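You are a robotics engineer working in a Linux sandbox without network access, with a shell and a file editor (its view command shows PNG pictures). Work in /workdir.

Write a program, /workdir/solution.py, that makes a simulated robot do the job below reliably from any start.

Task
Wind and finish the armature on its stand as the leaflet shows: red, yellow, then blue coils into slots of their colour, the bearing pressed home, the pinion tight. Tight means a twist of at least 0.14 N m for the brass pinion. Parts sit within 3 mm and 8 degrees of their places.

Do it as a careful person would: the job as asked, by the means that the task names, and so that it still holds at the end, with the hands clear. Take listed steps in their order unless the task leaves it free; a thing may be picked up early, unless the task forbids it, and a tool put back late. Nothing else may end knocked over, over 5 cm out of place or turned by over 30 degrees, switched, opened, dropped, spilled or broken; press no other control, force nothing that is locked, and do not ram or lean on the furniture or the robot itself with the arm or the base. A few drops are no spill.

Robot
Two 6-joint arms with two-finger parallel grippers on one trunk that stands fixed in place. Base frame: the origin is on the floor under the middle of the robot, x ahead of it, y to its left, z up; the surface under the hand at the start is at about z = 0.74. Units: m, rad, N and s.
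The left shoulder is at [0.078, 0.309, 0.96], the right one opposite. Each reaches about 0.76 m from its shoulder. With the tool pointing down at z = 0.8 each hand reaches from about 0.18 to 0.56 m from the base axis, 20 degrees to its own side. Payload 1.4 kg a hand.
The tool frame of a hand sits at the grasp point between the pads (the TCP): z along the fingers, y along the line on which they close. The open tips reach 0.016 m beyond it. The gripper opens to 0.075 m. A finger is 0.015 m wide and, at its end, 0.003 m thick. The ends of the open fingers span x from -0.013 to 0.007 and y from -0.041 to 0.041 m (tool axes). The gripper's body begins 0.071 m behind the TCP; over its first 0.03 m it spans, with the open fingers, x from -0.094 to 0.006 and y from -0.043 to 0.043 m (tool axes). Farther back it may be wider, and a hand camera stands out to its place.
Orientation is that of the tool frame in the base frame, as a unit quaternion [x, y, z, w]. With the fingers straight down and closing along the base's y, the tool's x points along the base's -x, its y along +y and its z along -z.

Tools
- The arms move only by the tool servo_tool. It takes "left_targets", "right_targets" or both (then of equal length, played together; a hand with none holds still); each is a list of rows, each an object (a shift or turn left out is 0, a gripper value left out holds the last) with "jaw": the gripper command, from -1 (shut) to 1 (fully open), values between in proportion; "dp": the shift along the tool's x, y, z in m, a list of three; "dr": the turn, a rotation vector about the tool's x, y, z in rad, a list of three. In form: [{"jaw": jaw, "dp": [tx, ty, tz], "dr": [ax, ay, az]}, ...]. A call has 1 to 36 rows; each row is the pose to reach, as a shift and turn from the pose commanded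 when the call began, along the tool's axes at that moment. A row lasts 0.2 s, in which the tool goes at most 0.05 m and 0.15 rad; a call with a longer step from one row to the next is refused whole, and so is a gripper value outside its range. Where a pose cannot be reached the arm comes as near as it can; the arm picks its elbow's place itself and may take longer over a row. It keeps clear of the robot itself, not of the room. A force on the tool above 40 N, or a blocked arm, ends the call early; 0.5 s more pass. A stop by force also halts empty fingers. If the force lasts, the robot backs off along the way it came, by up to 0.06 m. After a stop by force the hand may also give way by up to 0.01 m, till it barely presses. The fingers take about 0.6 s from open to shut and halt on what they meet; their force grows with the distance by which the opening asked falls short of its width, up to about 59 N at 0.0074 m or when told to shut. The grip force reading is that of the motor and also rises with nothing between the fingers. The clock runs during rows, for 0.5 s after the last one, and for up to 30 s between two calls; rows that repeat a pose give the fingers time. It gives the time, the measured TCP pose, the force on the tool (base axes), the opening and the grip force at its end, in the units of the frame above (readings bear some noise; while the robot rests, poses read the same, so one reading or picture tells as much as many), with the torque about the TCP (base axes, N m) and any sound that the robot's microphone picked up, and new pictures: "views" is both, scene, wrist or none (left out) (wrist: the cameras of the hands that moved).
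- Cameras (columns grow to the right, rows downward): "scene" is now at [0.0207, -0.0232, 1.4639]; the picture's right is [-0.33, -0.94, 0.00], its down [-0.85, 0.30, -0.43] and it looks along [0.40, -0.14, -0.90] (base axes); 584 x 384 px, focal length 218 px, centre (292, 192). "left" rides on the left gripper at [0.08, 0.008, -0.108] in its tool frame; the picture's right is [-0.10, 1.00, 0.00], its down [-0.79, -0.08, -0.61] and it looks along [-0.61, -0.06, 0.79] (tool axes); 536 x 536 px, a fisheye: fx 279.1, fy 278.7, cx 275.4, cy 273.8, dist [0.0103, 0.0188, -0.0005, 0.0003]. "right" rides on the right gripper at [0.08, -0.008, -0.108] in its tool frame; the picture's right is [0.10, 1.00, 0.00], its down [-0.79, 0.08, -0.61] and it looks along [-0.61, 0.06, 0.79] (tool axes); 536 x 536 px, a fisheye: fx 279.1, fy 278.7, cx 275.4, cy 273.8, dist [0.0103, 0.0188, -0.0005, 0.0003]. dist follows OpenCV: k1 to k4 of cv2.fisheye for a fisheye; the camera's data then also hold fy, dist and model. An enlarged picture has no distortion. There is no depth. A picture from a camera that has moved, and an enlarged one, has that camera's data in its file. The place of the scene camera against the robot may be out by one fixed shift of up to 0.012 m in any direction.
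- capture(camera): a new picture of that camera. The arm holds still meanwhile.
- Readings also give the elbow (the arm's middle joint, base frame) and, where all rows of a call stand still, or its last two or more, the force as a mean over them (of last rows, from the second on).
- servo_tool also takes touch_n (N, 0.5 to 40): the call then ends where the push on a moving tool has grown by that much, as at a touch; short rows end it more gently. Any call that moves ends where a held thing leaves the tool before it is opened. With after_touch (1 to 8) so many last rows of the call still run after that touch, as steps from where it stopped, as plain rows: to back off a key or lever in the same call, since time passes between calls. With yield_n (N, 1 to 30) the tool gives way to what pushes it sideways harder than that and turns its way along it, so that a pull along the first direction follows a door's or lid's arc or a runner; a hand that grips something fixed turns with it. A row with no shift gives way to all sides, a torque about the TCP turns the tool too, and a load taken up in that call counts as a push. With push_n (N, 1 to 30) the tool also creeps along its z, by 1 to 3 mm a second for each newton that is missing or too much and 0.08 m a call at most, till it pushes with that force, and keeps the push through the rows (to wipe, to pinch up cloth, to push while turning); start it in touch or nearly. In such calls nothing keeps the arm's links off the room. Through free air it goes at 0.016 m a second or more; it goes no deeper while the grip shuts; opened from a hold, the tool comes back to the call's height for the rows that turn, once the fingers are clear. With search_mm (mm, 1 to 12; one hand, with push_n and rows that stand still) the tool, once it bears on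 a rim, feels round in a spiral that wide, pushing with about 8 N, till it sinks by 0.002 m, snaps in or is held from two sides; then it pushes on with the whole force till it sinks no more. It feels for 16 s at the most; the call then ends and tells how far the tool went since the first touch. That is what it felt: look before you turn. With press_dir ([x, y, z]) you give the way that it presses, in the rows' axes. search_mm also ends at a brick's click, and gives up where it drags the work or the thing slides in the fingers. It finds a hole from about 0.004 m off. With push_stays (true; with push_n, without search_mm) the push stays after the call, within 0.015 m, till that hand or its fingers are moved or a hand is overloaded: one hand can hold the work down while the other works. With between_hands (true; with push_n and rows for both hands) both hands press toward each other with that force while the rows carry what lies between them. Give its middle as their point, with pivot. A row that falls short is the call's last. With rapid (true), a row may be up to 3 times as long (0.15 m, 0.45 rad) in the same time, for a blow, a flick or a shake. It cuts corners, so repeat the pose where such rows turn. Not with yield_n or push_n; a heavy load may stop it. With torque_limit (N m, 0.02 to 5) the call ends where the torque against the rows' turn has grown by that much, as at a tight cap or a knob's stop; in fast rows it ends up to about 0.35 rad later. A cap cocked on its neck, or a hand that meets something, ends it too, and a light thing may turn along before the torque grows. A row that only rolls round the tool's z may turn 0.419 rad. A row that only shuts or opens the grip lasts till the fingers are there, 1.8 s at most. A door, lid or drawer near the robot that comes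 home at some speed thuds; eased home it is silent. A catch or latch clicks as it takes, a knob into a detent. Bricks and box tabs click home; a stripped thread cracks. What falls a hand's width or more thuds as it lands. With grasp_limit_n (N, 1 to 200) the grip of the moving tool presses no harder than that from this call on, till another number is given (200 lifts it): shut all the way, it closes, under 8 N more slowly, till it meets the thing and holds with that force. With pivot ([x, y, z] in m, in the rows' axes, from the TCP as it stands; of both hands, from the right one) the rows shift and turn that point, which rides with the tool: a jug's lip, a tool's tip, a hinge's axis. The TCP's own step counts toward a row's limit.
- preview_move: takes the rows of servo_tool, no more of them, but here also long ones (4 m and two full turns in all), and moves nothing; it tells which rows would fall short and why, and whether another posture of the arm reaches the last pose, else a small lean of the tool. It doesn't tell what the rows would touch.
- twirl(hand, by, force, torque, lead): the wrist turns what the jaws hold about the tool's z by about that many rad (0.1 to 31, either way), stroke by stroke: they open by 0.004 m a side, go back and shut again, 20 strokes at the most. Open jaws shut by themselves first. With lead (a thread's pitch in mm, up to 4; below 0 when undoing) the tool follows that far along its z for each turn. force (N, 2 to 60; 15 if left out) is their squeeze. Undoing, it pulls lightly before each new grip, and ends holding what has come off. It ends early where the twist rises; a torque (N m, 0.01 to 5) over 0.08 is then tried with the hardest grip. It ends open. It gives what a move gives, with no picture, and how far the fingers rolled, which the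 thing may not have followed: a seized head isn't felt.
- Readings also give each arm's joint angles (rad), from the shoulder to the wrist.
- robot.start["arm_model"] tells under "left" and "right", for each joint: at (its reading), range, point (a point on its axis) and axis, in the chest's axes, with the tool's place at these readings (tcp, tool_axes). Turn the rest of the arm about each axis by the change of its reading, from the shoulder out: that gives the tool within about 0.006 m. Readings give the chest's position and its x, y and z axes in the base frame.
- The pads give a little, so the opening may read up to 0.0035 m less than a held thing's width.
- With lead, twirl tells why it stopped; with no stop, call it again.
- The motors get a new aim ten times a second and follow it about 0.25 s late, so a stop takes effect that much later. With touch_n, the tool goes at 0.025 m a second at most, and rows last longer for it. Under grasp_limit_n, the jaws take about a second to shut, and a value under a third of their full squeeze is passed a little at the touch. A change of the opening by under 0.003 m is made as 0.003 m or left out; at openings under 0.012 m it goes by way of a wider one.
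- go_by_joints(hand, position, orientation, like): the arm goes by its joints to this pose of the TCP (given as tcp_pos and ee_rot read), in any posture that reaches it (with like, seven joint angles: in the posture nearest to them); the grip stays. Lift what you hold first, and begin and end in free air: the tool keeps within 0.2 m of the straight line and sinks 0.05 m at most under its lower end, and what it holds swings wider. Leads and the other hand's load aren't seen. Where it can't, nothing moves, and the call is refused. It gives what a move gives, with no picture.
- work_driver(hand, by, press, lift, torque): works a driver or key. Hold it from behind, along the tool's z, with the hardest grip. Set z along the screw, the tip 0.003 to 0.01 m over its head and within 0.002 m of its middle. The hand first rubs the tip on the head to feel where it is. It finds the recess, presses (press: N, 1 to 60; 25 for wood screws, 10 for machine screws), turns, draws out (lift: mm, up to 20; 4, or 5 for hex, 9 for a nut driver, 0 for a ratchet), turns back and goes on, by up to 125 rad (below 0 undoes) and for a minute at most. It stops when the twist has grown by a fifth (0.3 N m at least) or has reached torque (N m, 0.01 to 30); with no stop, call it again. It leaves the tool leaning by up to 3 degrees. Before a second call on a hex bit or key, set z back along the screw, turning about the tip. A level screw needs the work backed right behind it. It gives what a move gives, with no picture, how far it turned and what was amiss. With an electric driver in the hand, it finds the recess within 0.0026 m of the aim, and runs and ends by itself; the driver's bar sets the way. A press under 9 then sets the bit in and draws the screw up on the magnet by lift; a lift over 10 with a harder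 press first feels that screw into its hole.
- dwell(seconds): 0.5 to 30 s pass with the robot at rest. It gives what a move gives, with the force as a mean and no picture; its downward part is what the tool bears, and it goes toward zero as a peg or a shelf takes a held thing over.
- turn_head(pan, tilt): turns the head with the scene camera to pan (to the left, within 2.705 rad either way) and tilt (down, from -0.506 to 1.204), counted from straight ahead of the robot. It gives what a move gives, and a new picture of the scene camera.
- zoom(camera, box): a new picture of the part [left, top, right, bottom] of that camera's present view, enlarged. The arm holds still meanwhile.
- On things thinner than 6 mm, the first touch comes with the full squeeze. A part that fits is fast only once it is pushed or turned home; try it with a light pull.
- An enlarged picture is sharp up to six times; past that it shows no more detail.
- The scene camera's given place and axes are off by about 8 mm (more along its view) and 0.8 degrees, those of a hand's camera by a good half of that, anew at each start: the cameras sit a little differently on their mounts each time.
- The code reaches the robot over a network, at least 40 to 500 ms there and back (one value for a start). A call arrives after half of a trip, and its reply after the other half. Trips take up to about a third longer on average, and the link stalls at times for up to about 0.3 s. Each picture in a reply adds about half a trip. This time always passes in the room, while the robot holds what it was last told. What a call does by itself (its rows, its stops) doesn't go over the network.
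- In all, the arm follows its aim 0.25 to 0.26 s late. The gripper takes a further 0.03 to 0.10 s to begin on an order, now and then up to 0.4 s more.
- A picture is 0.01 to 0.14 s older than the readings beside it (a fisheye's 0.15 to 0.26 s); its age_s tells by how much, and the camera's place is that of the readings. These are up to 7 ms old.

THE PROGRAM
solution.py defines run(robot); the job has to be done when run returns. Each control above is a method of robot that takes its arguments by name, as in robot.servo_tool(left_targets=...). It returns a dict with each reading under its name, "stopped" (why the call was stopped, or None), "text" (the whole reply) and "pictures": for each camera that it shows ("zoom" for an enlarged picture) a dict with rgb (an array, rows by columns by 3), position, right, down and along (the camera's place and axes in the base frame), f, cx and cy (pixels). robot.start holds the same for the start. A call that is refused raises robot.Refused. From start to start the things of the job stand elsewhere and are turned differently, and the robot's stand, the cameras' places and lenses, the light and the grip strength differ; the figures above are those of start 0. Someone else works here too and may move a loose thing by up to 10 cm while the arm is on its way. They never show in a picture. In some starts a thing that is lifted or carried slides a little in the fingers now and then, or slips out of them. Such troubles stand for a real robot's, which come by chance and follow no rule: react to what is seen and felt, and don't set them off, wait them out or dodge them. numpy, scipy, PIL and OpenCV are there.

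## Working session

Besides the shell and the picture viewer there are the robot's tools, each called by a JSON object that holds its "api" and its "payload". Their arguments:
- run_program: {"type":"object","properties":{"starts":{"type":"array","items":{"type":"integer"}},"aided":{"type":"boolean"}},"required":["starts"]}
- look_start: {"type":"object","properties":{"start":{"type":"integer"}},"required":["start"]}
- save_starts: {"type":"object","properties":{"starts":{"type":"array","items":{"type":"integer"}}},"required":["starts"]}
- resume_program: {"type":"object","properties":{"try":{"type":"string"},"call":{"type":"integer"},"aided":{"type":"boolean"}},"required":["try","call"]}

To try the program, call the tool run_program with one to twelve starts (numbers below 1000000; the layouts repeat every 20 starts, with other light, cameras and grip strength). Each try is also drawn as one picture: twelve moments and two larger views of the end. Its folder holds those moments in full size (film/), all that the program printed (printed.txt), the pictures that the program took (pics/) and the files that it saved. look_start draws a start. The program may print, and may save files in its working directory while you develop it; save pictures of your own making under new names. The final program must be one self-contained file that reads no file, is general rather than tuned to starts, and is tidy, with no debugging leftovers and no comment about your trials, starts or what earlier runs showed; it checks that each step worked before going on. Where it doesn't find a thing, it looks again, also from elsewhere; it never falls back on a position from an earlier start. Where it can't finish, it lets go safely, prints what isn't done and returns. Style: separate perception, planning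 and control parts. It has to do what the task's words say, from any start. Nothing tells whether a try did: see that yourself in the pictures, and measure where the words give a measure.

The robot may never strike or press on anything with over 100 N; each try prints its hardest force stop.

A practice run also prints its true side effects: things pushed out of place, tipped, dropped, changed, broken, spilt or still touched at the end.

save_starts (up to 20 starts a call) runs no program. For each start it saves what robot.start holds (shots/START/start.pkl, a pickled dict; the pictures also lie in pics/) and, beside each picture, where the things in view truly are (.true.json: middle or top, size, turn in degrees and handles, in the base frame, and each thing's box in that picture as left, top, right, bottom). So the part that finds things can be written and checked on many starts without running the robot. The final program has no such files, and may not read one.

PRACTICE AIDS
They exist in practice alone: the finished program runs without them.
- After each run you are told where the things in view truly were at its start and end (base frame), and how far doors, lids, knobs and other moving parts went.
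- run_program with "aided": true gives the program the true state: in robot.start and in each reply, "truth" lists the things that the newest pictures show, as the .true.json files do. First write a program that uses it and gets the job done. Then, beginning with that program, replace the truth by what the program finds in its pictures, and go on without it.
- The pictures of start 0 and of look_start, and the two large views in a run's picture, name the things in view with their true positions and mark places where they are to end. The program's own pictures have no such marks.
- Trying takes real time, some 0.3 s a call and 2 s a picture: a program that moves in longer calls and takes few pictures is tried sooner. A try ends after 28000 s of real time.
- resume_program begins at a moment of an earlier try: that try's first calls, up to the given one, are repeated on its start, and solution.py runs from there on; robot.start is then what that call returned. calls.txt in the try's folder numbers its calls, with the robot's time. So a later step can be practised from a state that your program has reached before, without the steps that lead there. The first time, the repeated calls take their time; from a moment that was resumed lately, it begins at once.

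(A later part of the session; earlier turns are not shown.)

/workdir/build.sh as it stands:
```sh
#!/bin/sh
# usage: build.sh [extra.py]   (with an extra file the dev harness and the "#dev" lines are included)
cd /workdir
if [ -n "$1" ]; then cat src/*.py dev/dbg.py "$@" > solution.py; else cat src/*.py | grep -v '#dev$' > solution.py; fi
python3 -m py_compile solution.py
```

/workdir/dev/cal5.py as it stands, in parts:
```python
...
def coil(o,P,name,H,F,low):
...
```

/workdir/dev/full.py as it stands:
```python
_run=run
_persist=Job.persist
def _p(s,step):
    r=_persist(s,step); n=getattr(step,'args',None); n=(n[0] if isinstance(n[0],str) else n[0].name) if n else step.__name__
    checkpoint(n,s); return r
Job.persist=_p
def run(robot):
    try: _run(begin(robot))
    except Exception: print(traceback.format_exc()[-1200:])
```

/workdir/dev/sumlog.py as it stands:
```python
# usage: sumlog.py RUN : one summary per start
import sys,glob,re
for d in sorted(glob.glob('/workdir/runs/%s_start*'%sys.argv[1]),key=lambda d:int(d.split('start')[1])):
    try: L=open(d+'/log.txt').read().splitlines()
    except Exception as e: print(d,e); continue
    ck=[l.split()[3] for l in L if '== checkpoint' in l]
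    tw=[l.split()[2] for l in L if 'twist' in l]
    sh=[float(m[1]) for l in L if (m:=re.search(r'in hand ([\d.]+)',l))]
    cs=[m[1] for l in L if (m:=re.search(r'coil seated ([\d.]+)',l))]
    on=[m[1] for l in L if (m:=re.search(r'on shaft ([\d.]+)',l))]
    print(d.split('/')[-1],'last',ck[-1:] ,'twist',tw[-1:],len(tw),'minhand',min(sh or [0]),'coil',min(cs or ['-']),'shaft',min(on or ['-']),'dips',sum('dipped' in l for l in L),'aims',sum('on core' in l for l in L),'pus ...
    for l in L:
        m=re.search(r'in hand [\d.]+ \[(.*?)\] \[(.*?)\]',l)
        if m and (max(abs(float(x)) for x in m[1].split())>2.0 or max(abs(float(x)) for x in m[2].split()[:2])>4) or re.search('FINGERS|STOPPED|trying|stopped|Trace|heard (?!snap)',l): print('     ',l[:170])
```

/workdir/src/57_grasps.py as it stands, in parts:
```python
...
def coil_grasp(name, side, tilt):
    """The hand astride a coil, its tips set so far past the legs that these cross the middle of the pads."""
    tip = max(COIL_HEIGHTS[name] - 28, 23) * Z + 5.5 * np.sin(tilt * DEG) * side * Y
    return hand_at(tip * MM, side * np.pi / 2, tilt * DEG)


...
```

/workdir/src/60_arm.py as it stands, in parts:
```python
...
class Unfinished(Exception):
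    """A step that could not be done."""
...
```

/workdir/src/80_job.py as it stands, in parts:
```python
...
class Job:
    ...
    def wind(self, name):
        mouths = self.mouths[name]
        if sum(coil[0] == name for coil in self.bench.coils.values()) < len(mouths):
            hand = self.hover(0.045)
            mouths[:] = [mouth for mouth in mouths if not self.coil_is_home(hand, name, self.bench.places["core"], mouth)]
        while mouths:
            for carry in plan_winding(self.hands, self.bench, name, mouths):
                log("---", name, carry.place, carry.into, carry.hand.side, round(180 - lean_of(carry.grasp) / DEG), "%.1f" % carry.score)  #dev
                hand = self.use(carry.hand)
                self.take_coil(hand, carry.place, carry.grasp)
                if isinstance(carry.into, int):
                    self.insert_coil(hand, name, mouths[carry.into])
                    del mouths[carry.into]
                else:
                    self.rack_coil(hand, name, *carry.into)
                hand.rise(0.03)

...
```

```bash
cd /workdir; sed -i 's/max(COIL_HEIGHTS\[name\] - 28, 23)/max(COIL_HEIGHTS[name] - 28, 25)/' src/57_grasps.py; python3 dev/t_plan3.py 045_start3 9 | grep -v "^    b\| s$"; ls runs/046_start36 runs/046_start36/pics | head -40; grep -n "" runs/046_start36/calls.txt | sed -n 100,125p | cut -c1-150
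```

```text
start30
    r 0        r 32 -10.1 | J4 43 q3 1.04 r 8 | J4 54 q3 1.67 r86
    r 1        l 36 -12.5 | J4 51 q3 1.47 r12 | J4 37 q3 0.93 r86
    y 2        r 44 -18.2 | J5 52 q3 0.94 r33 | J5 59 q3 1.89 r85
    y 3 (1, -1) l  4 -20.2 | J6  8 q3 1.42 r12 | J4 23 q3 0.94 r96
    y 1        r 36 -33.2 | J4 45 q3 0.93 r13 | J4 58 q3 1.79 r86
start31
    r 0        r 32  -9.0 | J4 43 q3 1.02 r13 | J4 55 q3 1.67 r86
    r 1        l 36 -14.2 | J4 50 q3 1.43 r12 | J4 35 q3 0.90 r86
    y 2 (0, 1) l 28  -8.2 | J4 43 q3 1.42 r22 | J4 41 q3 1.21 r48
    y 0        r 32 -17.2 | J4 43 q3 1.02 r13 | J4 52 q3 1.64 r86
    y 3 (1, -1) l  8 -17.0 | J6 10 q3 1.35 r15 | J4 25 q3 0.98 r88
    y 1        r 40 -30.6 | J4 52 q3 1.03 r14 | J5 61 q3 1.87 r86
start32
    r 0        r 40 -20.8 | J4 43 q3 1.01 r 6 | J4 60 q3 1.75 r86
    r 1        l 36 -22.7 | J4 45 q3 1.37 r 9 | J4 30 q3 0.78 r86
    y 2 (0, 1) l 28  -8.2 | J4 39 q3 1.35 r22 | J4 36 q3 1.14 r49
    y 0        r 40 -29.0 | J4 43 q3 1.01 r 6 | J4 57 q3 1.70 r86
    y 3 (1, -1) l 12 -16.8 | J6  9 q3 1.24 r18 | J4 24 q3 0.97 r77
    y 1        r 44 -38.0 | J4 46 q3 0.92 r 7 | J5 60 q3 1.85 r85
start33
    r 0        l 36 -31.0 | J4 44 q3 1.24 r14 | J4 27 q3 0.71 r86
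    r 1        r 40 -13.7 | J4 49 q3 1.00 r11 | J4 65 q3 1.82 r86
    y 2        r 48 -19.3 | J5 51 q3 1.01 r25 | J5 59 q3 1.94 r85
    y 3 (1, -1) l 16 -14.5 | J6 11 q3 1.14 r19 | J4 25 q3 0.98 r72
    y 1        r 40 -28.2 | J4 49 q3 1.00 r11 | J4 62 q3 1.84 r86
start34
    r 0        l 44 -41.8 | J4 47 q3 1.28 r-0 | J4 38 q3 0.94 r85
    r 1        r 44 -16.9 | J4 52 q3 1.01 r 8 | J5 65 q3 1.87 r85
    y 2        r 48 -22.6 | J2 51 q3 0.90 r27 | J5 60 q3 1.91 r85
    y 3 (1, -1) l 16 -18.7 | J4 13 q3 1.04 r19 | J4 19 q3 0.87 r69
    y 1        r 44 -35.6 | J4 52 q3 1.01 r 8 | J5 62 q3 1.89 r85
start35
    r 0        l 36 -14.5 | J4 52 q3 1.37 r13 | J4 35 q3 0.89 r86
    r 1        r 40 -15.5 | J4 46 q3 0.94 r 8 | J4 64 q3 1.80 r86
    y 2        r 48 -20.5 | J5 51 q3 0.95 r28 | J5 59 q3 1.92 r85
    y 3 (1, -1) l  8 -15.6 | J6 12 q3 1.37 r15 | J4 26 q3 1.00 r85
    y 1        r 40 -31.2 | J4 46 q3 0.94 r 8 | J4 61 q3 1.82 r86
start36
    r 0        l 44 -46.7 | J4 46 q3 1.26 r-2 | J4 38 q3 0.95 r85
    r 1        r 36 -12.7 | J4 47 q3 0.94 r10 | J4 61 q3 1.75 r86
    y 2        r 44 -18.0 | J2 54 q3 0.94 r33 | J5 61 q3 1.89 r85
    y 3 (1, -1) l 16 -22.8 | J6  8 q3 1.02 r19 | J4 17 q3 0.84 r68
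    y 1        r 36 -35.5 | J4 47 q3 0.94 r10 | J4 59 q3 1.79 r86
start37
    r 0        r 36 -15.2 | J4 44 q3 1.01 r 7 | J4 58 q3 1.70 r86
    r 1        l 36 -15.4 | J4 51 q3 1.45 r12 | J4 35 q3 0.88 r86
    y 2        r 48 -22.3 | J2 52 q3 0.91 r28 | J5 59 q3 1.92 r85
    y 3 (0, -1) l 16 -16.6 | J6  9 q3 1.28 r19 | J4 30 q3 0.97 r75
    y 0        r 36 -31.8 | J4 44 q3 1.01 r 7 | J4 56 q3 1.74 r86
start38
    r 0        r 28 -11.2 | J4 38 q3 0.92 r 8 | J4 48 q3 1.56 r86
    r 1        l 36 -21.2 | J4 47 q3 1.39 r16 | J4 31 q3 0.80 r86
    y 2        r 44 -18.9 | J2 53 q3 0.92 r29 | J5 64 q3 1.89 r85
    y 3 (1, -1) l 12 -15.7 | J6 11 q3 1.25 r18 | J4 25 q3 0.99 r82
    y 1        r 36 -29.3 | J4 46 q3 0.92 r10 | J4 58 q3 1.79 r86
runs/046_start36:
calls.txt
ck_mount_core.pkl
ck_prepare.pkl
ck_red.pkl
film
film.png
fits
log.txt
moves.pkl
pics
printed.txt
replies.txt
solution.py
views

runs/046_start36/pics:
000_left.json
000_left.png
000_right.json
000_right.png
000_scene.json
000_scene.png
004_scene.json
004_scene.png
005_zoom.json
005_zoom.png
006_zoom.json
006_zoom.png
007_zoom.json
007_zoom.png
008_zoom.json
008_zoom.png
009_zoom.json
009_zoom.png
010_zoom.json
010_zoom.png
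011_zoom.json
011_zoom.png
012_zoom.json
100:100 168.9 s servo_tool
101:101 169.0 s zoom
102:102 171.8 s servo_tool
103:103 184.2 s servo_tool
104:104 184.3 s zoom
105:105 186.6 s servo_tool
106:106 186.7 s zoom
107:107 188.6 s servo_tool
108:108 190.6 s servo_tool
109:109 192.9 s servo_tool
110:110 198.7 s servo_tool
111:111 198.8 s zoom
112:112 202.3 s servo_tool
113:113 203.1 s servo_tool
114:114 204.4 s servo_tool
115:115 207.1 s servo_tool
116:116 213.7 s servo_tool
117:117 213.8 s zoom
118:118 213.9 s zoom
119:119 214.1 s zoom
120:120 214.2 s zoom
121:121 214.4 s zoom
122:122 214.6 s zoom
123:123 214.7 s zoom
124:124 214.9 s zoom
125:125 215.0 s zoom
```

```bash
cd /workdir; python3 - <<'E'
def sub(path,a,b):
    s=open(path).read(); assert s.count(a)==1,(path,a); open(path,'w').write(s.replace(a,b))
sub('src/80_job.py','''        while mouths:
            for carry in plan_winding''','''        if sum(coil[0] == name for coil in self.bench.coils.values()) < len(mouths):
            raise Unfinished(f"a {name} coil is missing")
        while mouths:
            for carry in plan_winding''')
E
./build.sh dev/full.py
```

```text
(no output)
```

{"api": "run_program", "payload": {"starts": [40,41,44,45,46,47,48,49,50,51,52,53]}}

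```text
start 40: the program ran to its end; ended at 403 s after 274 calls; force stops 0; side effects: none; picture: runs/051_start40/film.png
truly, at the start (base frame, m): unwound core middle [0.53, -0.26, 0.828], turned -70.0 degrees; red sleeved coil middle [0.495, 0.038, 0.768], turned 0.0 degrees; red sleeved coil middle [0.495, 0.08, 0.768], turned 0.0 degrees; yellow sleeved coil middle [0.495, 0.122, 0.772], turned 0.0 degrees; yellow sleeved coil middle [0.495, 0.164, 0.772], turned 0.0 degrees; blue sleeved coil middle [0.495, 0.206, 0.776], turned 0.0 degrees; blue sleeved coil middle [0.495, 0.248, 0.776], turned 0.0 degrees; binding band middle [0.587, -0.377, 0.746], turned -82.0 degrees; shaft collar middle [0.541, -0.127, 0.744], turned -74.0 degrees; cooling fan middle [0.365, -0.255, 0.745], turned -73.0 degrees; ball bearing middle [0.405, -0.44, 0.744], turned -118.0 degrees; brass pinion middle [0.394, -0.352, 0.749], turned -117.0 degrees
truly, at the end (base frame, m): unwound core middle [0.455, -0.1, 0.832], turned -90.0 degrees; red sleeved coil middle [0.495, 0.038, 0.768], turned 0.0 degrees; red sleeved coil middle [0.495, 0.08, 0.768], turned 0.0 degrees; yellow sleeved coil middle [0.495, 0.122, 0.772], turned 0.0 degrees; yellow sleeved coil middle [0.495, 0.164, 0.772], turned 0.0 degrees; blue sleeved coil middle [0.495, 0.206, 0.776], turned 0.0 degrees; blue sleeved coil middle [0.495, 0.248, 0.776], turned 0.0 degrees; binding band middle [0.587, -0.377, 0.746], turned -82.0 degrees; shaft collar middle [0.541, -0.127, 0.744], turned -74.0 degrees; cooling fan middle [0.365, -0.255, 0.745], turned -73.0 degrees; ball bearing middle [0.405, -0.44, 0.744], turned -118.0 degrees; brass pinion middle [0.394, -0.352, 0.749],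 turned -117.0 degrees
[58] trying again: the core does not sit in its stand
[117] trying again: the coil is not seen where it should be
[144] trying again: the coil is not seen where it should be
[171] trying again: the coil is not seen where it should be
[198] trying again: the coil is not seen where it should be
[225] trying again: the coil is not seen where it should be
[252] trying again: the coil is not seen where it should be
[274] stopped, since it went amiss too often; not done: the red coils, the yellow coils, the blue coils, the band, the collar, the fan, the bearing, the pinion

start 41: the program ran to its end; ended at 285 s after 174 calls; force stops 0; side effects: none; picture: runs/051_start41/film.png
truly, at the start (base frame, m): unwound core middle [0.53, -0.26, 0.828], turned -70.0 degrees; red sleeved coil middle [0.495, 0.038, 0.768], turned 0.0 degrees; red sleeved coil middle [0.495, 0.08, 0.768], turned 0.0 degrees; yellow sleeved coil middle [0.495, 0.122, 0.772], turned 0.0 degrees; yellow sleeved coil middle [0.495, 0.164, 0.772], turned 0.0 degrees; blue sleeved coil middle [0.495, 0.206, 0.776], turned 0.0 degrees; blue sleeved coil middle [0.495, 0.248, 0.776], turned 0.0 degrees; binding band middle [0.519, -0.423, 0.746], turned -88.0 degrees; shaft collar middle [0.339, -0.116, 0.744], turned -93.0 degrees; cooling fan middle [0.434, -0.284, 0.745], turned -73.0 degrees; ball bearing middle [0.455, -0.437, 0.744], turned -68.0 degrees; brass pinion middle [0.386, -0.361, 0.749], turned -103.0 degrees; leaflet middle [0.711, -0.161, 0.873], turned -90.0 degrees
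truly, at the end (base frame, m): unwound core middle [0.457, -0.097, 0.833], turned -89.0 degrees; red sleeved coil middle [0.45, -0.097, 0.835], turned 91.0 degrees; red sleeved coil middle [0.466, -0.096, 0.834], turned -89.0 degrees; yellow sleeved coil middle [0.496, 0.131, 0.781], turned -3.0 degrees; yellow sleeved coil middle [0.495, 0.164, 0.772], turned 0.0 degrees; blue sleeved coil middle [0.495, 0.206, 0.776], turned 0.0 degrees; blue sleeved coil middle [0.495, 0.248, 0.776], turned 0.0 degrees; binding band middle [0.519, -0.423, 0.746], turned -88.0 degrees; shaft collar middle [0.339, -0.116, 0.744], turned -93.0 degrees; cooling fan middle [0.434, -0.284, 0.745], turned -73.0 degrees; ball bearing middle [0.455, -0.437, 0.744], turned -68.0 degrees; brass pinion middle [0.386, -0.361, 0.749], turned -103.0 degrees
[148] trying again: the yellow coil does not go in
[170] stopped, since a yellow coil is missing; not done: the yellow coils, the blue coils, the band, the collar, the fan, the bearing, the pinion

start 44: the program ran to its end; ended at 1061 s after 571 calls; force stops 0; side effects: none; picture: runs/051_start44/film.png
truly, at the start (base frame, m): unwound core middle [0.53, -0.26, 0.828], turned -70.0 degrees; red sleeved coil middle [0.495, 0.038, 0.768], turned 0.0 degrees; red sleeved coil middle [0.495, 0.08, 0.768], turned 0.0 degrees; yellow sleeved coil middle [0.495, 0.122, 0.772], turned 0.0 degrees; yellow sleeved coil middle [0.495, 0.164, 0.772], turned 0.0 degrees; blue sleeved coil middle [0.495, 0.206, 0.776], turned 0.0 degrees; blue sleeved coil middle [0.495, 0.248, 0.776], turned 0.0 degrees; binding band middle [0.541, -0.409, 0.746], turned -100.0 degrees; shaft collar middle [0.538, -0.157, 0.744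], turned -71.0 degrees; cooling fan middle [0.43, -0.308, 0.745], turned -55.0 degrees; ball bearing middle [0.393, -0.427, 0.744], turned -59.0 degrees; brass pinion middle [0.404, -0.488, 0.749], turned -106.0 degrees
truly, at the end (base frame, m): unwound core middle [0.455, -0.101, 0.833], turned -92.0 degrees; red sleeved coil middle [0.446, -0.1, 0.834], turned 88.0 degrees; red sleeved coil middle [0.463, -0.101, 0.834], turned -92.0 degrees; yellow sleeved coil middle [0.459, -0.094, 0.838], turned -32.0 degrees; yellow sleeved coil middle [0.45, -0.108, 0.838], turned 148.0 degrees; binding band middle [0.455, -0.1, 0.852], turned -63.0 degrees; shaft collar middle [0.454, -0.101, 0.879], turned -80.0 degrees; cooling fan middle [0.454, -0.101, 0.887], turned -31.0 degrees; ball bearing middle [0.454, -0.101, 0.897], turned -13.0 degrees; brass pinion middle [0.454, -0.101, 0.91], turned -54.0 degrees
[359]    [359] heard snap

start 45: the program ran to its end; ended at 1113 s after 542 calls; force stops 0; side effects: none; picture: runs/051_start45/film.png
truly, at the start (base frame, m): unwound core middle [0.53, -0.26, 0.828], turned -70.0 degrees; red sleeved coil middle [0.495, 0.038, 0.768], turned 0.0 degrees; red sleeved coil middle [0.495, 0.08, 0.768], turned 0.0 degrees; yellow sleeved coil middle [0.495, 0.122, 0.772], turned 0.0 degrees; yellow sleeved coil middle [0.495, 0.164, 0.772], turned 0.0 degrees; blue sleeved coil middle [0.495, 0.206, 0.776], turned 0.0 degrees; blue sleeved coil middle [0.495, 0.248, 0.776], turned 0.0 degrees; binding band middle [0.515, -0.349, 0.746], turned -82.0 degrees; shaft collar middle [0.565, -0.095, 0.744], turned -79.0 degrees; cooling fan middle [0.346, -0.284, 0.745], turned -125.0 degrees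; ball bearing middle [0.494, -0.441, 0.744], turned -101.0 degrees; brass pinion middle [0.637, -0.396, 0.749], turned -63.0 degrees
truly, at the end (base frame, m): unwound core middle [0.455, -0.1, 0.833], turned -92.0 degrees; red sleeved coil middle [0.446, -0.099, 0.834], turned 88.0 degrees; red sleeved coil middle [0.463, -0.1, 0.834], turned -92.0 degrees; yellow sleeved coil middle [0.459, -0.093, 0.838], turned -33.0 degrees; yellow sleeved coil middle [0.45, -0.107, 0.838], turned 148.0 degrees; blue sleeved coil middle [0.451, -0.092, 0.842], turned 28.0 degrees; binding band middle [0.454, -0.099, 0.852], turned -47.0 degrees; shaft collar middle [0.455, -0.1, 0.879], turned -75.0 degrees; cooling fan middle [0.455, -0.099, 0.887], turned -102.0 degrees; ball bearing middle [0.454, -0.1, 0.897], turned -60.0 degrees; brass pinion middle [0.454, -0.1, 0.91], turned -29.0 degrees
[404]    [404] heard snap

start 46: the program ran to its end; ended at 1048 s after 468 calls; force stops 0; side effects: none; picture: runs/051_start46/film.png
truly, at the start (base frame, m): unwound core middle [0.53, -0.26, 0.828], turned -70.0 degrees; red sleeved coil middle [0.495, 0.038, 0.768], turned 0.0 degrees; red sleeved coil middle [0.495, 0.08, 0.768], turned 0.0 degrees; yellow sleeved coil middle [0.495, 0.122, 0.772], turned 0.0 degrees; yellow sleeved coil middle [0.495, 0.164, 0.772], turned 0.0 degrees; blue sleeved coil middle [0.495, 0.206, 0.776], turned 0.0 degrees; blue sleeved coil middle [0.495, 0.248, 0.776], turned 0.0 degrees; binding band middle [0.599, -0.396, 0.746], turned -108.0 degrees; shaft collar middle [0.41, -0.208, 0.744], turned -62.0 degrees; cooling fan middle [0.422, -0.284, 0.745], turned -93.0 degrees; ball bearing middle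 [0.487, -0.417, 0.744], turned -91.0 degrees; brass pinion middle [0.428, -0.394, 0.749], turned -96.0 degrees
truly, at the end (base frame, m): unwound core middle [0.455, -0.1, 0.832], turned -92.0 degrees; red sleeved coil middle [0.447, -0.099, 0.834], turned 88.0 degrees; red sleeved coil middle [0.463, -0.1, 0.834], turned -92.0 degrees; yellow sleeved coil middle [0.46, -0.093, 0.838], turned -32.0 degrees; yellow sleeved coil middle [0.451, -0.107, 0.838], turned 148.0 degrees; blue sleeved coil middle [0.451, -0.092, 0.842], turned 28.0 degrees; binding band middle [0.455, -0.099, 0.852], turned -73.0 degrees; shaft collar middle [0.455, -0.1, 0.879], turned -52.0 degrees; cooling fan middle [0.455, -0.1, 0.887], turned -70.0 degrees; ball bearing middle [0.455, -0.1, 0.897], turned -51.0 degrees; brass pinion middle [0.455, -0.1, 0.91], turned -57.0 degrees
[337]    [337] heard snap

start 47: the program ran to its end; ended at 1004 s after 538 calls; force stops 0; side effects: none; picture: runs/051_start47/film.png
truly, at the start (base frame, m): unwound core middle [0.53, -0.26, 0.828], turned -70.0 degrees; red sleeved coil middle [0.495, 0.038, 0.768], turned 0.0 degrees; red sleeved coil middle [0.495, 0.08, 0.768], turned 0.0 degrees; yellow sleeved coil middle [0.495, 0.122, 0.772], turned 0.0 degrees; yellow sleeved coil middle [0.495, 0.164, 0.772], turned 0.0 degrees; blue sleeved coil middle [0.495, 0.206, 0.776], turned 0.0 degrees; blue sleeved coil middle [0.495, 0.248, 0.776], turned 0.0 degrees; binding band middle [0.532, -0.362, 0.746], turned -102.0 degrees; shaft collar middle [0.539, -0.086, 0.744], turned -115.0 degrees; cooling fan middle [0.407, -0.361, 0.745], turned -97.0 degrees; ball bearing middle [0.353, -0.274, 0.744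], turned -58.0 degrees; brass pinion middle [0.543, -0.446, 0.749], turned -125.0 degrees
truly, at the end (base frame, m): unwound core middle [0.455, -0.1, 0.833], turned -92.0 degrees; red sleeved coil middle [0.446, -0.1, 0.834], turned 88.0 degrees; red sleeved coil middle [0.463, -0.101, 0.834], turned -92.0 degrees; yellow sleeved coil middle [0.459, -0.093, 0.838], turned -33.0 degrees; yellow sleeved coil middle [0.45, -0.107, 0.838], turned 148.0 degrees; blue sleeved coil middle [0.451, -0.093, 0.842], turned 28.0 degrees; blue sleeved coil middle [0.459, -0.108, 0.842], turned -152.0 degrees; binding band middle [0.456, -0.1, 0.852], turned -71.0 degrees; shaft collar middle [0.454, -0.1, 0.879], turned -127.0 degrees; cooling fan middle [0.454, -0.1, 0.887], turned -65.0 degrees; ball bearing middle [0.454, -0.1, 0.897], turned -39.0 degrees; brass pinion middle [0.454, -0.1, 0.91], turned -84.0 degrees
[349]    [349] heard snap

start 48: the program ran to its end; ended at 945 s after 514 calls; force stops 0; side effects: none; picture: runs/051_start48/film.png
truly, at the start (base frame, m): unwound core middle [0.53, -0.26, 0.828], turned -70.0 degrees; red sleeved coil middle [0.495, 0.038, 0.768], turned 0.0 degrees; red sleeved coil middle [0.495, 0.08, 0.768], turned 0.0 degrees; yellow sleeved coil middle [0.495, 0.122, 0.772], turned 0.0 degrees; yellow sleeved coil middle [0.495, 0.164, 0.772], turned 0.0 degrees; blue sleeved coil middle [0.495, 0.206, 0.776], turned 0.0 degrees; blue sleeved coil middle [0.495, 0.248, 0.776], turned 0.0 degrees; binding band middle [0.553, -0.417, 0.746], turned -102.0 degrees; shaft collar middle [0.425, -0.26, 0.744], turned -102.0 degrees; cooling fan middle [0.466, -0.359, 0.745], turned -99.0 degrees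; ball bearing middle [0.399, -0.395, 0.744], turned -106.0 degrees; brass pinion middle [0.39, -0.478, 0.749], turned -79.0 degrees
truly, at the end (base frame, m): unwound core middle [0.455, -0.1, 0.833], turned -92.0 degrees; red sleeved coil middle [0.446, -0.1, 0.834], turned 87.0 degrees; red sleeved coil middle [0.463, -0.1, 0.834], turned -92.0 degrees; yellow sleeved coil middle [0.459, -0.094, 0.838], turned -32.0 degrees; yellow sleeved coil middle [0.451, -0.107, 0.838], turned 147.0 degrees; blue sleeved coil middle [0.451, -0.092, 0.842], turned 28.0 degrees; binding band middle [0.455, -0.101, 0.852], turned -65.0 degrees; shaft collar middle [0.454, -0.1, 0.879], turned -83.0 degrees; cooling fan middle [0.454, -0.1, 0.887], turned -64.0 degrees; ball bearing middle [0.454, -0.1, 0.897], turned -66.0 degrees; brass pinion middle [0.454, -0.1, 0.91], turned -24.0 degrees
[363]    [363] heard snap

start 49: the program ran to its end; ended at 1253 s after 608 calls; force stops 0; side effects: none; picture: runs/051_start49/film.png
truly, at the start (base frame, m): unwound core middle [0.53, -0.26, 0.828], turned -70.0 degrees; red sleeved coil middle [0.495, 0.038, 0.768], turned 0.0 degrees; red sleeved coil middle [0.495, 0.08, 0.768], turned 0.0 degrees; yellow sleeved coil middle [0.495, 0.122, 0.772], turned 0.0 degrees; yellow sleeved coil middle [0.495, 0.164, 0.772], turned 0.0 degrees; blue sleeved coil middle [0.495, 0.206, 0.776], turned 0.0 degrees; blue sleeved coil middle [0.495, 0.248, 0.776], turned 0.0 degrees; binding band middle [0.503, -0.37, 0.746], turned -67.0 degrees; shaft collar middle [0.326, -0.098, 0.744], turned -69.0 degrees; cooling fan middle [0.369, -0.202, 0.745], turned -83.0 degrees; ball bearing middle [0.363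, -0.336, 0.744], turned -124.0 degrees; brass pinion middle [0.432, -0.417, 0.749], turned -91.0 degrees; leaflet middle [0.729, -0.167, 0.873], turned -92.0 degrees
truly, at the end (base frame, m): unwound core middle [0.455, -0.1, 0.832], turned -92.0 degrees; red sleeved coil middle [0.463, -0.1, 0.834], turned -93.0 degrees; red sleeved coil middle [0.447, -0.1, 0.834], turned 88.0 degrees; yellow sleeved coil middle [0.459, -0.093, 0.838], turned -33.0 degrees; yellow sleeved coil middle [0.45, -0.107, 0.838], turned 148.0 degrees; blue sleeved coil middle [0.459, -0.107, 0.842], turned -153.0 degrees; binding band middle [0.456, -0.099, 0.852], turned -33.0 degrees; shaft collar middle [0.455, -0.1, 0.879], turned -81.0 degrees; cooling fan middle [0.455, -0.1, 0.887], turned -76.0 degrees; ball bearing middle [0.455, -0.1, 0.897], turned -94.0 degrees; brass pinion middle [0.455, -0.1, 0.91], turned -49.0 degrees
[476]    [476] heard snap

start 50: the program ran to its end; ended at 974 s after 556 calls; force stops 0; side effects: none; picture: runs/051_start50/film.png
truly, at the start (base frame, m): unwound core middle [0.53, -0.26, 0.828], turned -70.0 degrees; red sleeved coil middle [0.495, 0.038, 0.768], turned 0.0 degrees; red sleeved coil middle [0.495, 0.08, 0.768], turned 0.0 degrees; yellow sleeved coil middle [0.495, 0.122, 0.772], turned 0.0 degrees; yellow sleeved coil middle [0.495, 0.164, 0.772], turned 0.0 degrees; blue sleeved coil middle [0.495, 0.206, 0.776], turned 0.0 degrees; blue sleeved coil middle [0.495, 0.248, 0.776], turned 0.0 degrees; binding band middle [0.58, -0.379, 0.746], turned -107.0 degrees; shaft collar middle [0.339, -0.178, 0.744], turned -84.0 degrees; cooling fan middle [0.345, -0.312, 0.745], turned -93.0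 degrees; ball bearing middle [0.451, -0.388, 0.744], turned -116.0 degrees; brass pinion middle [0.459, -0.444, 0.749], turned -66.0 degrees
truly, at the end (base frame, m): unwound core middle [0.455, -0.1, 0.832], turned -90.0 degrees; red sleeved coil middle [0.463, -0.1, 0.834], turned -89.0 degrees; red sleeved coil middle [0.446, -0.1, 0.834], turned 90.0 degrees; yellow sleeved coil middle [0.459, -0.093, 0.838], turned -30.0 degrees; binding band middle [0.455, -0.1, 0.852], turned -71.0 degrees; shaft collar middle [0.455, -0.1, 0.879], turned -81.0 degrees; cooling fan middle [0.455, -0.1, 0.887], turned -63.0 degrees; ball bearing middle [0.455, -0.1, 0.897], turned -102.0 degrees; brass pinion middle [0.466, -0.428, 0.753], turned -23.0 degrees
[412] trying again: the bearing is not seen where it should be
[469]    [469] heard snap
[485]    [485] STOPPED stopped in row 9 (right hand): the held thing left the tool; the commanded pose is now the measured one
[485] trying again: stopped in row 9 (right hand): the held thing left the tool; the commanded pose is now the measured one
[498] trying again: the pinion is not seen where it should be
[511] trying again: the pinion is not seen where it should be
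[524] trying again: the pinion is not seen where it should be
[537] trying again: the pinion is not seen where it should be
[550] trying again: the pinion is not seen where it should be
[556] stopped, since it went amiss too often; not done: the pinion

start 51: the program ran to its end; ended at 1009 s after 496 calls; force stops 0; side effects: none; picture: runs/051_start51/film.png
truly, at the start (base frame, m): unwound core middle [0.53, -0.26, 0.828], turned -70.0 degrees; red sleeved coil middle [0.495, 0.038, 0.768], turned 0.0 degrees; red sleeved coil middle [0.495, 0.08, 0.768], turned 0.0 degrees; yellow sleeved coil middle [0.495, 0.122, 0.772], turned 0.0 degrees; yellow sleeved coil middle [0.495, 0.164, 0.772], turned 0.0 degrees; blue sleeved coil middle [0.495, 0.206, 0.776], turned 0.0 degrees; blue sleeved coil middle [0.495, 0.248, 0.776], turned 0.0 degrees; binding band middle [0.574, -0.359, 0.746], turned -66.0 degrees; shaft collar middle [0.449, -0.243, 0.744], turned -119.0 degrees; cooling fan middle [0.381, -0.338, 0.745], turned -123.0 degrees; ball bearing middle [0.368, -0.421, 0.744], turned -119.0 degrees; brass pinion middle [0.549, -0.46, 0.749], turned -84.0 degrees; leaflet middle [0.73, -0.024, 0.873], turned -97.0 degrees
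truly, at the end (base frame, m): unwound core middle [0.455, -0.1, 0.833], turned -92.0 degrees; red sleeved coil middle [0.463, -0.101, 0.834], turned -92.0 degrees; red sleeved coil middle [0.446, -0.1, 0.834], turned 88.0 degrees; yellow sleeved coil middle [0.46, -0.093, 0.838], turned -32.0 degrees; binding band middle [0.455, -0.1, 0.852], turned -33.0 degrees; shaft collar middle [0.455, -0.1, 0.879], turned -104.0 degrees; cooling fan middle [0.454, -0.1, 0.887], turned -91.0 degrees; ball bearing middle [0.455, -0.1, 0.897], turned -69.0 degrees; brass pinion middle [0.455, -0.1, 0.91], turned -36.0 degrees
[360]    [360] heard snap

start 52: the program ran to its end; ended at 1423 s after 686 calls; force stops 0; side effects: none; picture: runs/051_start52/film.png
truly, at the start (base frame, m): unwound core middle [0.53, -0.26, 0.828], turned -70.0 degrees; red sleeved coil middle [0.495, 0.038, 0.768], turned 0.0 degrees; red sleeved coil middle [0.495, 0.08, 0.768], turned 0.0 degrees; yellow sleeved coil middle [0.495, 0.122, 0.772], turned 0.0 degrees; yellow sleeved coil middle [0.495, 0.164, 0.772], turned 0.0 degrees; blue sleeved coil middle [0.495, 0.206, 0.776], turned 0.0 degrees; blue sleeved coil middle [0.495, 0.248, 0.776], turned 0.0 degrees; binding band middle [0.516, -0.43, 0.746], turned -85.0 degrees; shaft collar middle [0.553, -0.149, 0.744], turned -63.0 degrees; cooling fan middle [0.374, -0.207, 0.745], turned -99.0 degrees; ball bearing middle [0.447, -0.406, 0.744], turned -114.0 degrees; brass pinion middle [0.597, -0.431, 0.749], turned -122.0 degrees
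truly, at the end (base frame, m): unwound core middle [0.455, -0.1, 0.833], turned -92.0 degrees; red sleeved coil middle [0.446, -0.099, 0.834], turned 88.0 degrees; red sleeved coil middle [0.463, -0.1, 0.834], turned -92.0 degrees; yellow sleeved coil middle [0.459, -0.093, 0.838], turned -33.0 degrees; yellow sleeved coil middle [0.45, -0.107, 0.838], turned 148.0 degrees; binding band middle [0.455, -0.099, 0.852], turned -46.0 degrees; shaft collar middle [0.455, -0.1, 0.879], turned -66.0 degrees; cooling fan middle [0.455, -0.1, 0.887], turned -91.0 degrees; ball bearing middle [0.454, -0.1, 0.897], turned -75.0 degrees; brass pinion middle [0.454, -0.1, 0.91], turned -85.0 degrees
[353] trying again: the armature leans in its stand
[389] trying again: the armature leans in its stand
[428] trying again: the armature leans in its stand
[534]    [534] heard snap

start 53: the program ran to its end; ended at 1262 s after 575 calls; force stops 0; side effects: none; picture: runs/051_start53/film.png
truly, at the start (base frame, m): unwound core middle [0.53, -0.26, 0.828], turned -70.0 degrees; red sleeved coil middle [0.495, 0.038, 0.768], turned 0.0 degrees; red sleeved coil middle [0.495, 0.08, 0.768], turned 0.0 degrees; yellow sleeved coil middle [0.495, 0.122, 0.772], turned 0.0 degrees; yellow sleeved coil middle [0.495, 0.164, 0.772], turned 0.0 degrees; blue sleeved coil middle [0.495, 0.206, 0.776], turned 0.0 degrees; blue sleeved coil middle [0.495, 0.248, 0.776], turned 0.0 degrees; binding band middle [0.427, -0.281, 0.746], turned -76.0 degrees; shaft collar middle [0.566, -0.095, 0.744], turned -121.0 degrees; cooling fan middle [0.344, -0.271, 0.745], turned -98.0 degrees; ball bearing middle [0.342, -0.33, 0.744], turned -109.0 degrees; brass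 pinion middle [0.524, -0.485, 0.749], turned -59.0 degrees; leaflet middle [0.746, -0.139, 0.873], turned -103.0 degrees
truly, at the end (base frame, m): unwound core middle [0.455, -0.1, 0.833], turned -92.0 degrees; red sleeved coil middle [0.446, -0.1, 0.834], turned 88.0 degrees; red sleeved coil middle [0.463, -0.101, 0.834], turned -92.0 degrees; yellow sleeved coil middle [0.459, -0.093, 0.838], turned -33.0 degrees; yellow sleeved coil middle [0.45, -0.108, 0.838], turned 147.0 degrees; blue sleeved coil middle [0.45, -0.093, 0.842], turned 28.0 degrees; binding band middle [0.455, -0.1, 0.852], turned -55.0 degrees; shaft collar middle [0.454, -0.1, 0.879], turned -133.0 degrees; cooling fan middle [0.454, -0.1, 0.887], turned -96.0 degrees; ball bearing middle [0.454, -0.1, 0.897], turned -78.0 degrees; brass pinion middle [0.454, -0.1, 0.91], turned -13.0 degrees
[431]    [431] heard snap
```

```bash
cd /workdir; python3 dev/sumlog.py 051 | cut -c1-200; echo; sed -n 1,60p runs/051_start40/log.txt | cut -c1-170
```

```text
051_start40 last ['mount_core'] twist [] 0 minhand 0.94 coil - shaft - dips 0 aims 0 pushes 0
      [58] trying again: the core does not sit in its stand
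      [90]   in hand 0.95 [1.5 0.9 2.4] [ 0.  -0.1  0. ]
      [117] trying again: the coil is not seen where it should be
      [144] trying again: the coil is not seen where it should be
      [171] trying again: the coil is not seen where it should be
      [198] trying again: the coil is not seen where it should be
      [225] trying again: the coil is not seen where it should be
      [252] trying again: the coil is not seen where it should be
      [274] Traceback (most recent call last):
      [274] stopped, since it went amiss too often; not done: the red coils, the yellow coils, the blue coils, the band, the collar, the fan, the bearing, the pinion
051_start41 last ['red'] twist [] 0 minhand 0.63 coil 0.05 shaft - dips 0 aims 0 pushes 0
      [147]   in hand 0.74 [-1.4 -2.3  0.2] [-2.9  1.8  0. ]
      [148] trying again: the yellow coil does not go in
      [170] Traceback (most recent call last):
      [170] stopped, since a yellow coil is missing; not done: the yellow coils, the blue coils, the band, the collar, the fan, the bearing, the pinion
051_start44 last ['pinion'] twist ['0.40'] 74 minhand 0.51 coil 0.48 shaft 0.46 dips 7 aims 16 pushes 1
      [95]   in hand 0.95 [1.1 0.  3.2] [-0.   0.8 -0. ]
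051_start45 last ['pinion'] twist ['0.42'] 9 minhand 0.49 coil 0.33 shaft 0.05 dips 8 aims 20 pushes 1
      [105]   in hand 0.95 [-2.7  0.3 -1.2] [ 0.4  1.7 -0. ]
      [145]   in hand 0.85 [0.1 2.1 1. ] [ 0.6 -0.  -0. ]
      [207]   in hand 0.90 [-0.7  1.6 -2.8] [ 2.2  1.  -0. ]
      [233]   in hand 0.79 [-1.2 -0.5 -7.1] [-3.4  7.2 -2.1]
051_start46 last ['pinion'] twist ['0.42'] 11 minhand 0.49 coil 0.37 shaft 0.47 dips 7 aims 12 pushes 1
      [116]   in hand 0.81 [-0.3 -0.1  3.1] [-1.4  0.8  0. ]
051_start47 last ['pinion'] twist ['0.57'] 10 minhand 0.58 coil 0.46 shaft 0.56 dips 8 aims 18 pushes 1
      [240]   in hand 0.69 [-2.1 -1.5 -2.3] [ 0.5 -0.3  0.6]
051_start48 last ['pinion'] twist ['0.38'] 9 minhand 0.52 coil 0.37 shaft 0.62 dips 8 aims 16 pushes 1
051_start49 last ['pinion'] twist ['0.45'] 9 minhand 0.49 coil 0.39 shaft 0.50 dips 7 aims 27 pushes 1
051_start50 last ['bearing'] twist [] 0 minhand 0.47 coil 0.52 shaft 0.12 dips 6 aims 17 pushes 1
      [412] trying again: the bearing is not seen where it should be
      [485]    [485] STOPPED stopped in row 9 (right hand): the held thing left the tool; the commanded pose is now the measured one
      [485] trying again: stopped in row 9 (right hand): the held thing left the tool; the commanded pose is now the measured one
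      [498] trying again: the pinion is not seen where it should be
      [511] trying again: the pinion is not seen where it should be
      [524] trying again: the pinion is not seen where it should be
      [537] trying again: the pinion is not seen where it should be
      [550] trying again: the pinion is not seen where it should be
      [556] Traceback (most recent call last):
      [556] stopped, since it went amiss too often; not done: the pinion
051_start51 last ['pinion'] twist ['0.37'] 4 minhand 0.47 coil 0.52 shaft 0.47 dips 7 aims 14 pushes 1
051_start52 last ['pinion'] twist ['0.41'] 10 minhand 0.43 coil 0.36 shaft 0.38 dips 12 aims 22 pushes 1
      [136]   in hand 0.86 [0.2 2.1 1.3] [ 1.1 -0.3  0. ]
      [156]   in hand 0.78 [-1.  -1.  -2.2] [-0.6  1.  -0. ]
      [353] trying again: the armature leans in its stand
      [389] trying again: the armature leans in its stand
      [428] trying again: the armature leans in its stand
051_start53 last ['pinion'] twist ['0.47'] 9 minhand 0.51 coil 0.45 shaft 0.52 dips 7 aims 17 pushes 1
      [91]   in hand 0.91 [ 1.  -0.   2.4] [-0.1 -0.2  0. ]
      [188]   in hand 0.88 [-0.1  0.6 -2.5] [ 0.9  0.1 -0. ]

[6]   found stand [449.5 -93.8 740. ] 0.82 0.91
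[7]   found core [ 523.2 -251.1  842. ] 0.77 0.89
[10]   found rack [486.3 144.2 740. ] 0.59 0.82
[13]   found band [ 580.5 -367.2  740. ] 0.90 0.98
[14]   found collar [ 533.  -120.4  740. ] 0.95 0.96
[15]   found fan [ 359.9 -247.6  740. ] 0.94 1.00
[16]   found bearing [ 401.4 -431.1  740. ] 0.85 0.82
[17]   found pinion [ 389.7 -344.1  740. ] 0.87 0.96
[20]   calibrate left stand [14.3  1.2  3.8] [ 4.1 -1.8 -2. ]
[22]   calibrate left rack [ 4.9  2.6 -5.8] [ 0.1  0.2 -0.4]
[26]   calibrate right stand [ 3.  -4.7  3. ] [ 1.2  0.7 -3.3]
[28]   calibrate right core [ 3.7 -4.  -3.4] [-0.3  0.3  0. ]
[28] == checkpoint prepare call 28
[28] --- core right 30 10
[38]   in hand 0.96 [-0.6 -0.1  0.8] [-0.  -0.3  0.1]
[38]   core over stand [-0.3  1.3 43.9] [-1.   1.1  0.4]
[41]   in hand 0.96 [-0.  0. -0.] [-0. -0.  0.]
[41]   core over stand [-2.   0.7 44.1] [-1.1  1.5  0.1]
[44]   in hand 0.97 [-0.  0. -0.] [-0. -0.  0.]
[44]   core over stand [-0.4  1.6 35.8] [-0.8  0.8  0.1]
[47]   in hand 0.96 [-0.  0. -0.] [-0.  0.  0.]
[47]   core over stand [ 0.9  0.9 35.9] [-1.1  0.4 -0. ]
[50]   in hand 0.97 [-0. -0. -0.] [ 0.  -0.1  0. ]
[50]   core over stand [ 0.1  0.9 15.4] [-0.5  0.1  0. ]
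[52]   in hand 0.97 [-0.  0. -0.] [-0. -0.  0.]
[52]   core over stand [ 0.2  0.9 15.4] [-0.5  0.1  0.1]
[55]   in hand 0.97 [-0.  0. -0.] [-0. -0.  0.]
[55]   core over stand [ 0.4  1.  -1.9] [-0.5  0.2  0.1]
[58]   core seated [ 2.2 -4.3 -2.4] [2. 2. 0.]
[58] trying again: the core does not sit in its stand
[64]   found core [451.7 -89.3 842. ] 0.57 0.96
[65]   found band [ 580.4 -367.1  740. ] 0.91 0.97
[66]   found fan [ 359.9 -247.6  740. ] 0.94 1.00
[67]   found bearing [ 401.4 -431.1  740. ] 0.84 0.82
[68]   found pinion [ 389.7 -344.1  740. ] 0.84 0.96
[79]   found rack [486.3 144.2 740. ] 0.58 0.81
[80] --- core right 32 30
[90]   in hand 0.95 [1.5 0.9 2.4] [ 0.  -0.1  0. ]
[90]   core over stand [ 0.5  0.5 49.9] [-1.3  0.6  0. ]
[93]   in hand 0.95 [ 0.  0. -0.] [ 0. -0.  0.]
[93]   core over stand [-0.7  1.3 47.6] [-1.   0.9 -0.1]
[96]   in hand 0.94 [ 0.  0. -0.] [0. 0. 0.]
[96]   core over stand [-1.   1.1 36.8] [-0.9  0.6  0.1]
[99]   in hand 0.94 [ 0.  0. -0.] [0. 0. 0.]
[99]   core over stand [ 0.1  1.7 37. ] [-0.7  0.4  0.2]
[102]   in hand 0.95 [-0. -0. -0.] [ 0.1 -0.2  0. ]
[102]   core over stand [ 0.1  1.2 15.2] [-0.6  0.1  0.1]
[104]   in hand 0.95 [-0.  0.  0.] [ 0. -0.  0.]
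[104]   core over stand [ 0.1  1.3 15.2] [-0.6  0.1  0.1]
[107]   in hand 0.96 [-0. -0.  0.] [ 0. -0.  0.]
[107]   core over stand [-0.   0.8 -1.9] [-0.4 -0.   0.2]
[110]   core seated [-0.3 -0.3 -2.7] [-0.3  0.3  0.2]
[111] == checkpoint mount_core call 111
[111] --- red 0 1 left 44 -39.5
[117] trying again: the coil is not seen where it should be
[124]   found band [ 580.4 -367.2  740. ] 0.90 0.98
[125]   found fan [ 359.9 -247.6  740. ] 0.94 1.00
[126]   found bearing [ 401.4 -431.1  740. ] 0.85 0.82
[127]   found pinion [ 389.7 -344.1  740. ] 0.83 0.96
[138]   found rack [486.3 144.2 740. ] 0.56 0.82
```

```bash
cd /workdir; grep -n "^\[48[0-6]\]" runs/051_start50/log.txt | cut -c1-200; awk '/^\[483\]/,/^\[487\]/' runs/051_start50/replies.txt | grep -v "left_\|chest\|head pan" | cut -c1-220; echo ======; awk '/^\[363\]/,/^\[366\]/' runs/040_start4/replies.txt | grep -v "left_\|chest\|head pan"| cut -c1-220
```

```text
250:[481]   ring at [ 448.2 -439.   739.1] 0.6
251:[483]   at ring [ 0.1 -0.3 -0.7] [ 0.1  0.2 -0. ] dq [ 1.6 -3.  -1.2 -1.2  3.2  6.2] F [ 2.  -1.4 -1.1] w 43.7
252:[485]    [485] STOPPED stopped in row 9 (right hand): the held thing left the tool; the commanded pose is now the measured one
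253:[485] trying again: stopped in row 9 (right hand): the held thing left the tool; the commanded pose is now the measured one
[483] servo_tool {'right_targets': 4}
clock: 836.1
right_tcp_pos: [0.4566, -0.4476, 0.7658]
right_ee_rot: [0.19, 0.963, -0.012, 0.189]
right_force: [2.0, -1.4, -1.1]
right_torque: [0.02, 0.01, 0.01]
right_width: 0.0437
right_finger_force: 0.0
right_joint angles: [-0.375, 0.663, 0.0, 1.848, 0.251, 1.529, 0.023]
right_elbow: [0.23, -0.3672, 1.1679]
right joints allow a turn about the tool's z of: [2.094, -2.094]
[484] servo_tool {'right_targets': 3, 'grasp_limit_n': 35}
clock: 838.2
right_tcp_pos: [0.4565, -0.4475, 0.7657]
right_ee_rot: [0.19, 0.963, -0.012, 0.189]
right_force: [1.5, -1.5, -0.5]
right_mean force: [1.64, -0.78, -0.34]
right_torque: [0.0, 0.0, 0.05]
right_width: 0.0245
right_finger_force: 30.9
right_joint angles: [-0.375, 0.663, 0.0, 1.848, 0.251, 1.527, 0.023]
right_elbow: [0.23, -0.3672, 1.1679]
right joints allow a turn about the tool's z of: [2.094, -2.094]
[485] servo_tool {'right_targets': 9}
clock: 840.9
right_tcp_pos: [0.4565, -0.4467, 0.7957]
right_ee_rot: [0.189, 0.964, -0.012, 0.189]
right_force: [-0.4, -0.5, 0.7]
right_torque: [0.01, -0.01, 0.0]
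right_width: 0.0152
right_finger_force: 0.0
right_joint angles: [-0.374, 0.593, 0.0, 1.822, 0.347, 1.529, 0.023]
right_elbow: [0.2161, -0.361, 1.1789]
right joints allow a turn about the tool's z of: [2.094, -2.094]
stopped in row 9 (right hand): the held thing left the tool; the commanded pose is now the measured one
[486] servo_tool {'right_targets': 1}
clock: 841.8
right_tcp_pos: [0.4565, -0.4467, 0.7957]
right_ee_rot: [0.189, 0.964, -0.012, 0.189]
right_force: [1.0, -0.2, 0.3]
right_mean force: [-0.17, 0.02, -0.12]
right_torque: [0.01, 0.01, -0.03]
right_width: 0.0152
right_finger_force: 0.1
right_joint angles: [-0.374, 0.593, 0.0, 1.822, 0.347, 1.529, 0.023]
right_elbow: [0.2161, -0.361, 1.1789]
right joints allow a turn about the tool's z of: [2.094, -2.094]
[487] servo_tool {'right_targets': 3}
======
[363] servo_tool {'right_targets': 6}
clock: 656.2
right_tcp_pos: [0.4008, -0.494, 0.7687]
right_ee_rot: [0.257, 0.946, -0.054, 0.192]
right_force: [-0.3, -0.5, -0.9]
right_torque: [0.06, 0.0, 0.09]
right_width: 0.0438
right_finger_force: 0.0
right_joint angles: [-0.515, 0.555, 0.0, 2.037, 0.148, 1.58, 0.016]
right_elbow: [0.199, -0.3779, 1.1841]
right joints allow a turn about the tool's z of: [2.094, -2.094]
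[364] servo_tool {'right_targets': 3, 'grasp_limit_n': 35}
clock: 658.2
right_tcp_pos: [0.401, -0.4939, 0.7688]
right_ee_rot: [0.257, 0.945, -0.054, 0.193]
right_force: [-0.1, -0.4, -0.1]
right_mean force: [-0.28, -0.3, -0.13]
right_torque: [0.01, -0.01, 0.05]
right_width: 0.0243
right_finger_force: 33.7
right_joint angles: [-0.515, 0.555, 0.0, 2.035, 0.148, 1.58, 0.016]
right_elbow: [0.199, -0.3779, 1.1841]
right joints allow a turn about the tool's z of: [2.094, -2.094]
[365] servo_tool {'right_targets': 9}
clock: 660.4
right_tcp_pos: [0.4019, -0.4942, 0.7994]
right_ee_rot: [0.258, 0.945, -0.054, 0.194]
right_force: [-0.4, -0.3, -1.4]
right_torque: [0.01, -0.07, 0.02]
right_width: 0.0153
right_finger_force: 0.0
right_joint angles: [-0.515, 0.476, 0.0, 2.005, 0.253, 1.58, 0.016]
right_elbow: [0.183, -0.369, 1.1948]
right joints allow a turn about the tool's z of: [2.094, -2.094]
stopped in row 9 (right hand): the held thing left the tool; the commanded pose is now the measured one
[366] servo_tool {'right_targets': 1}
```

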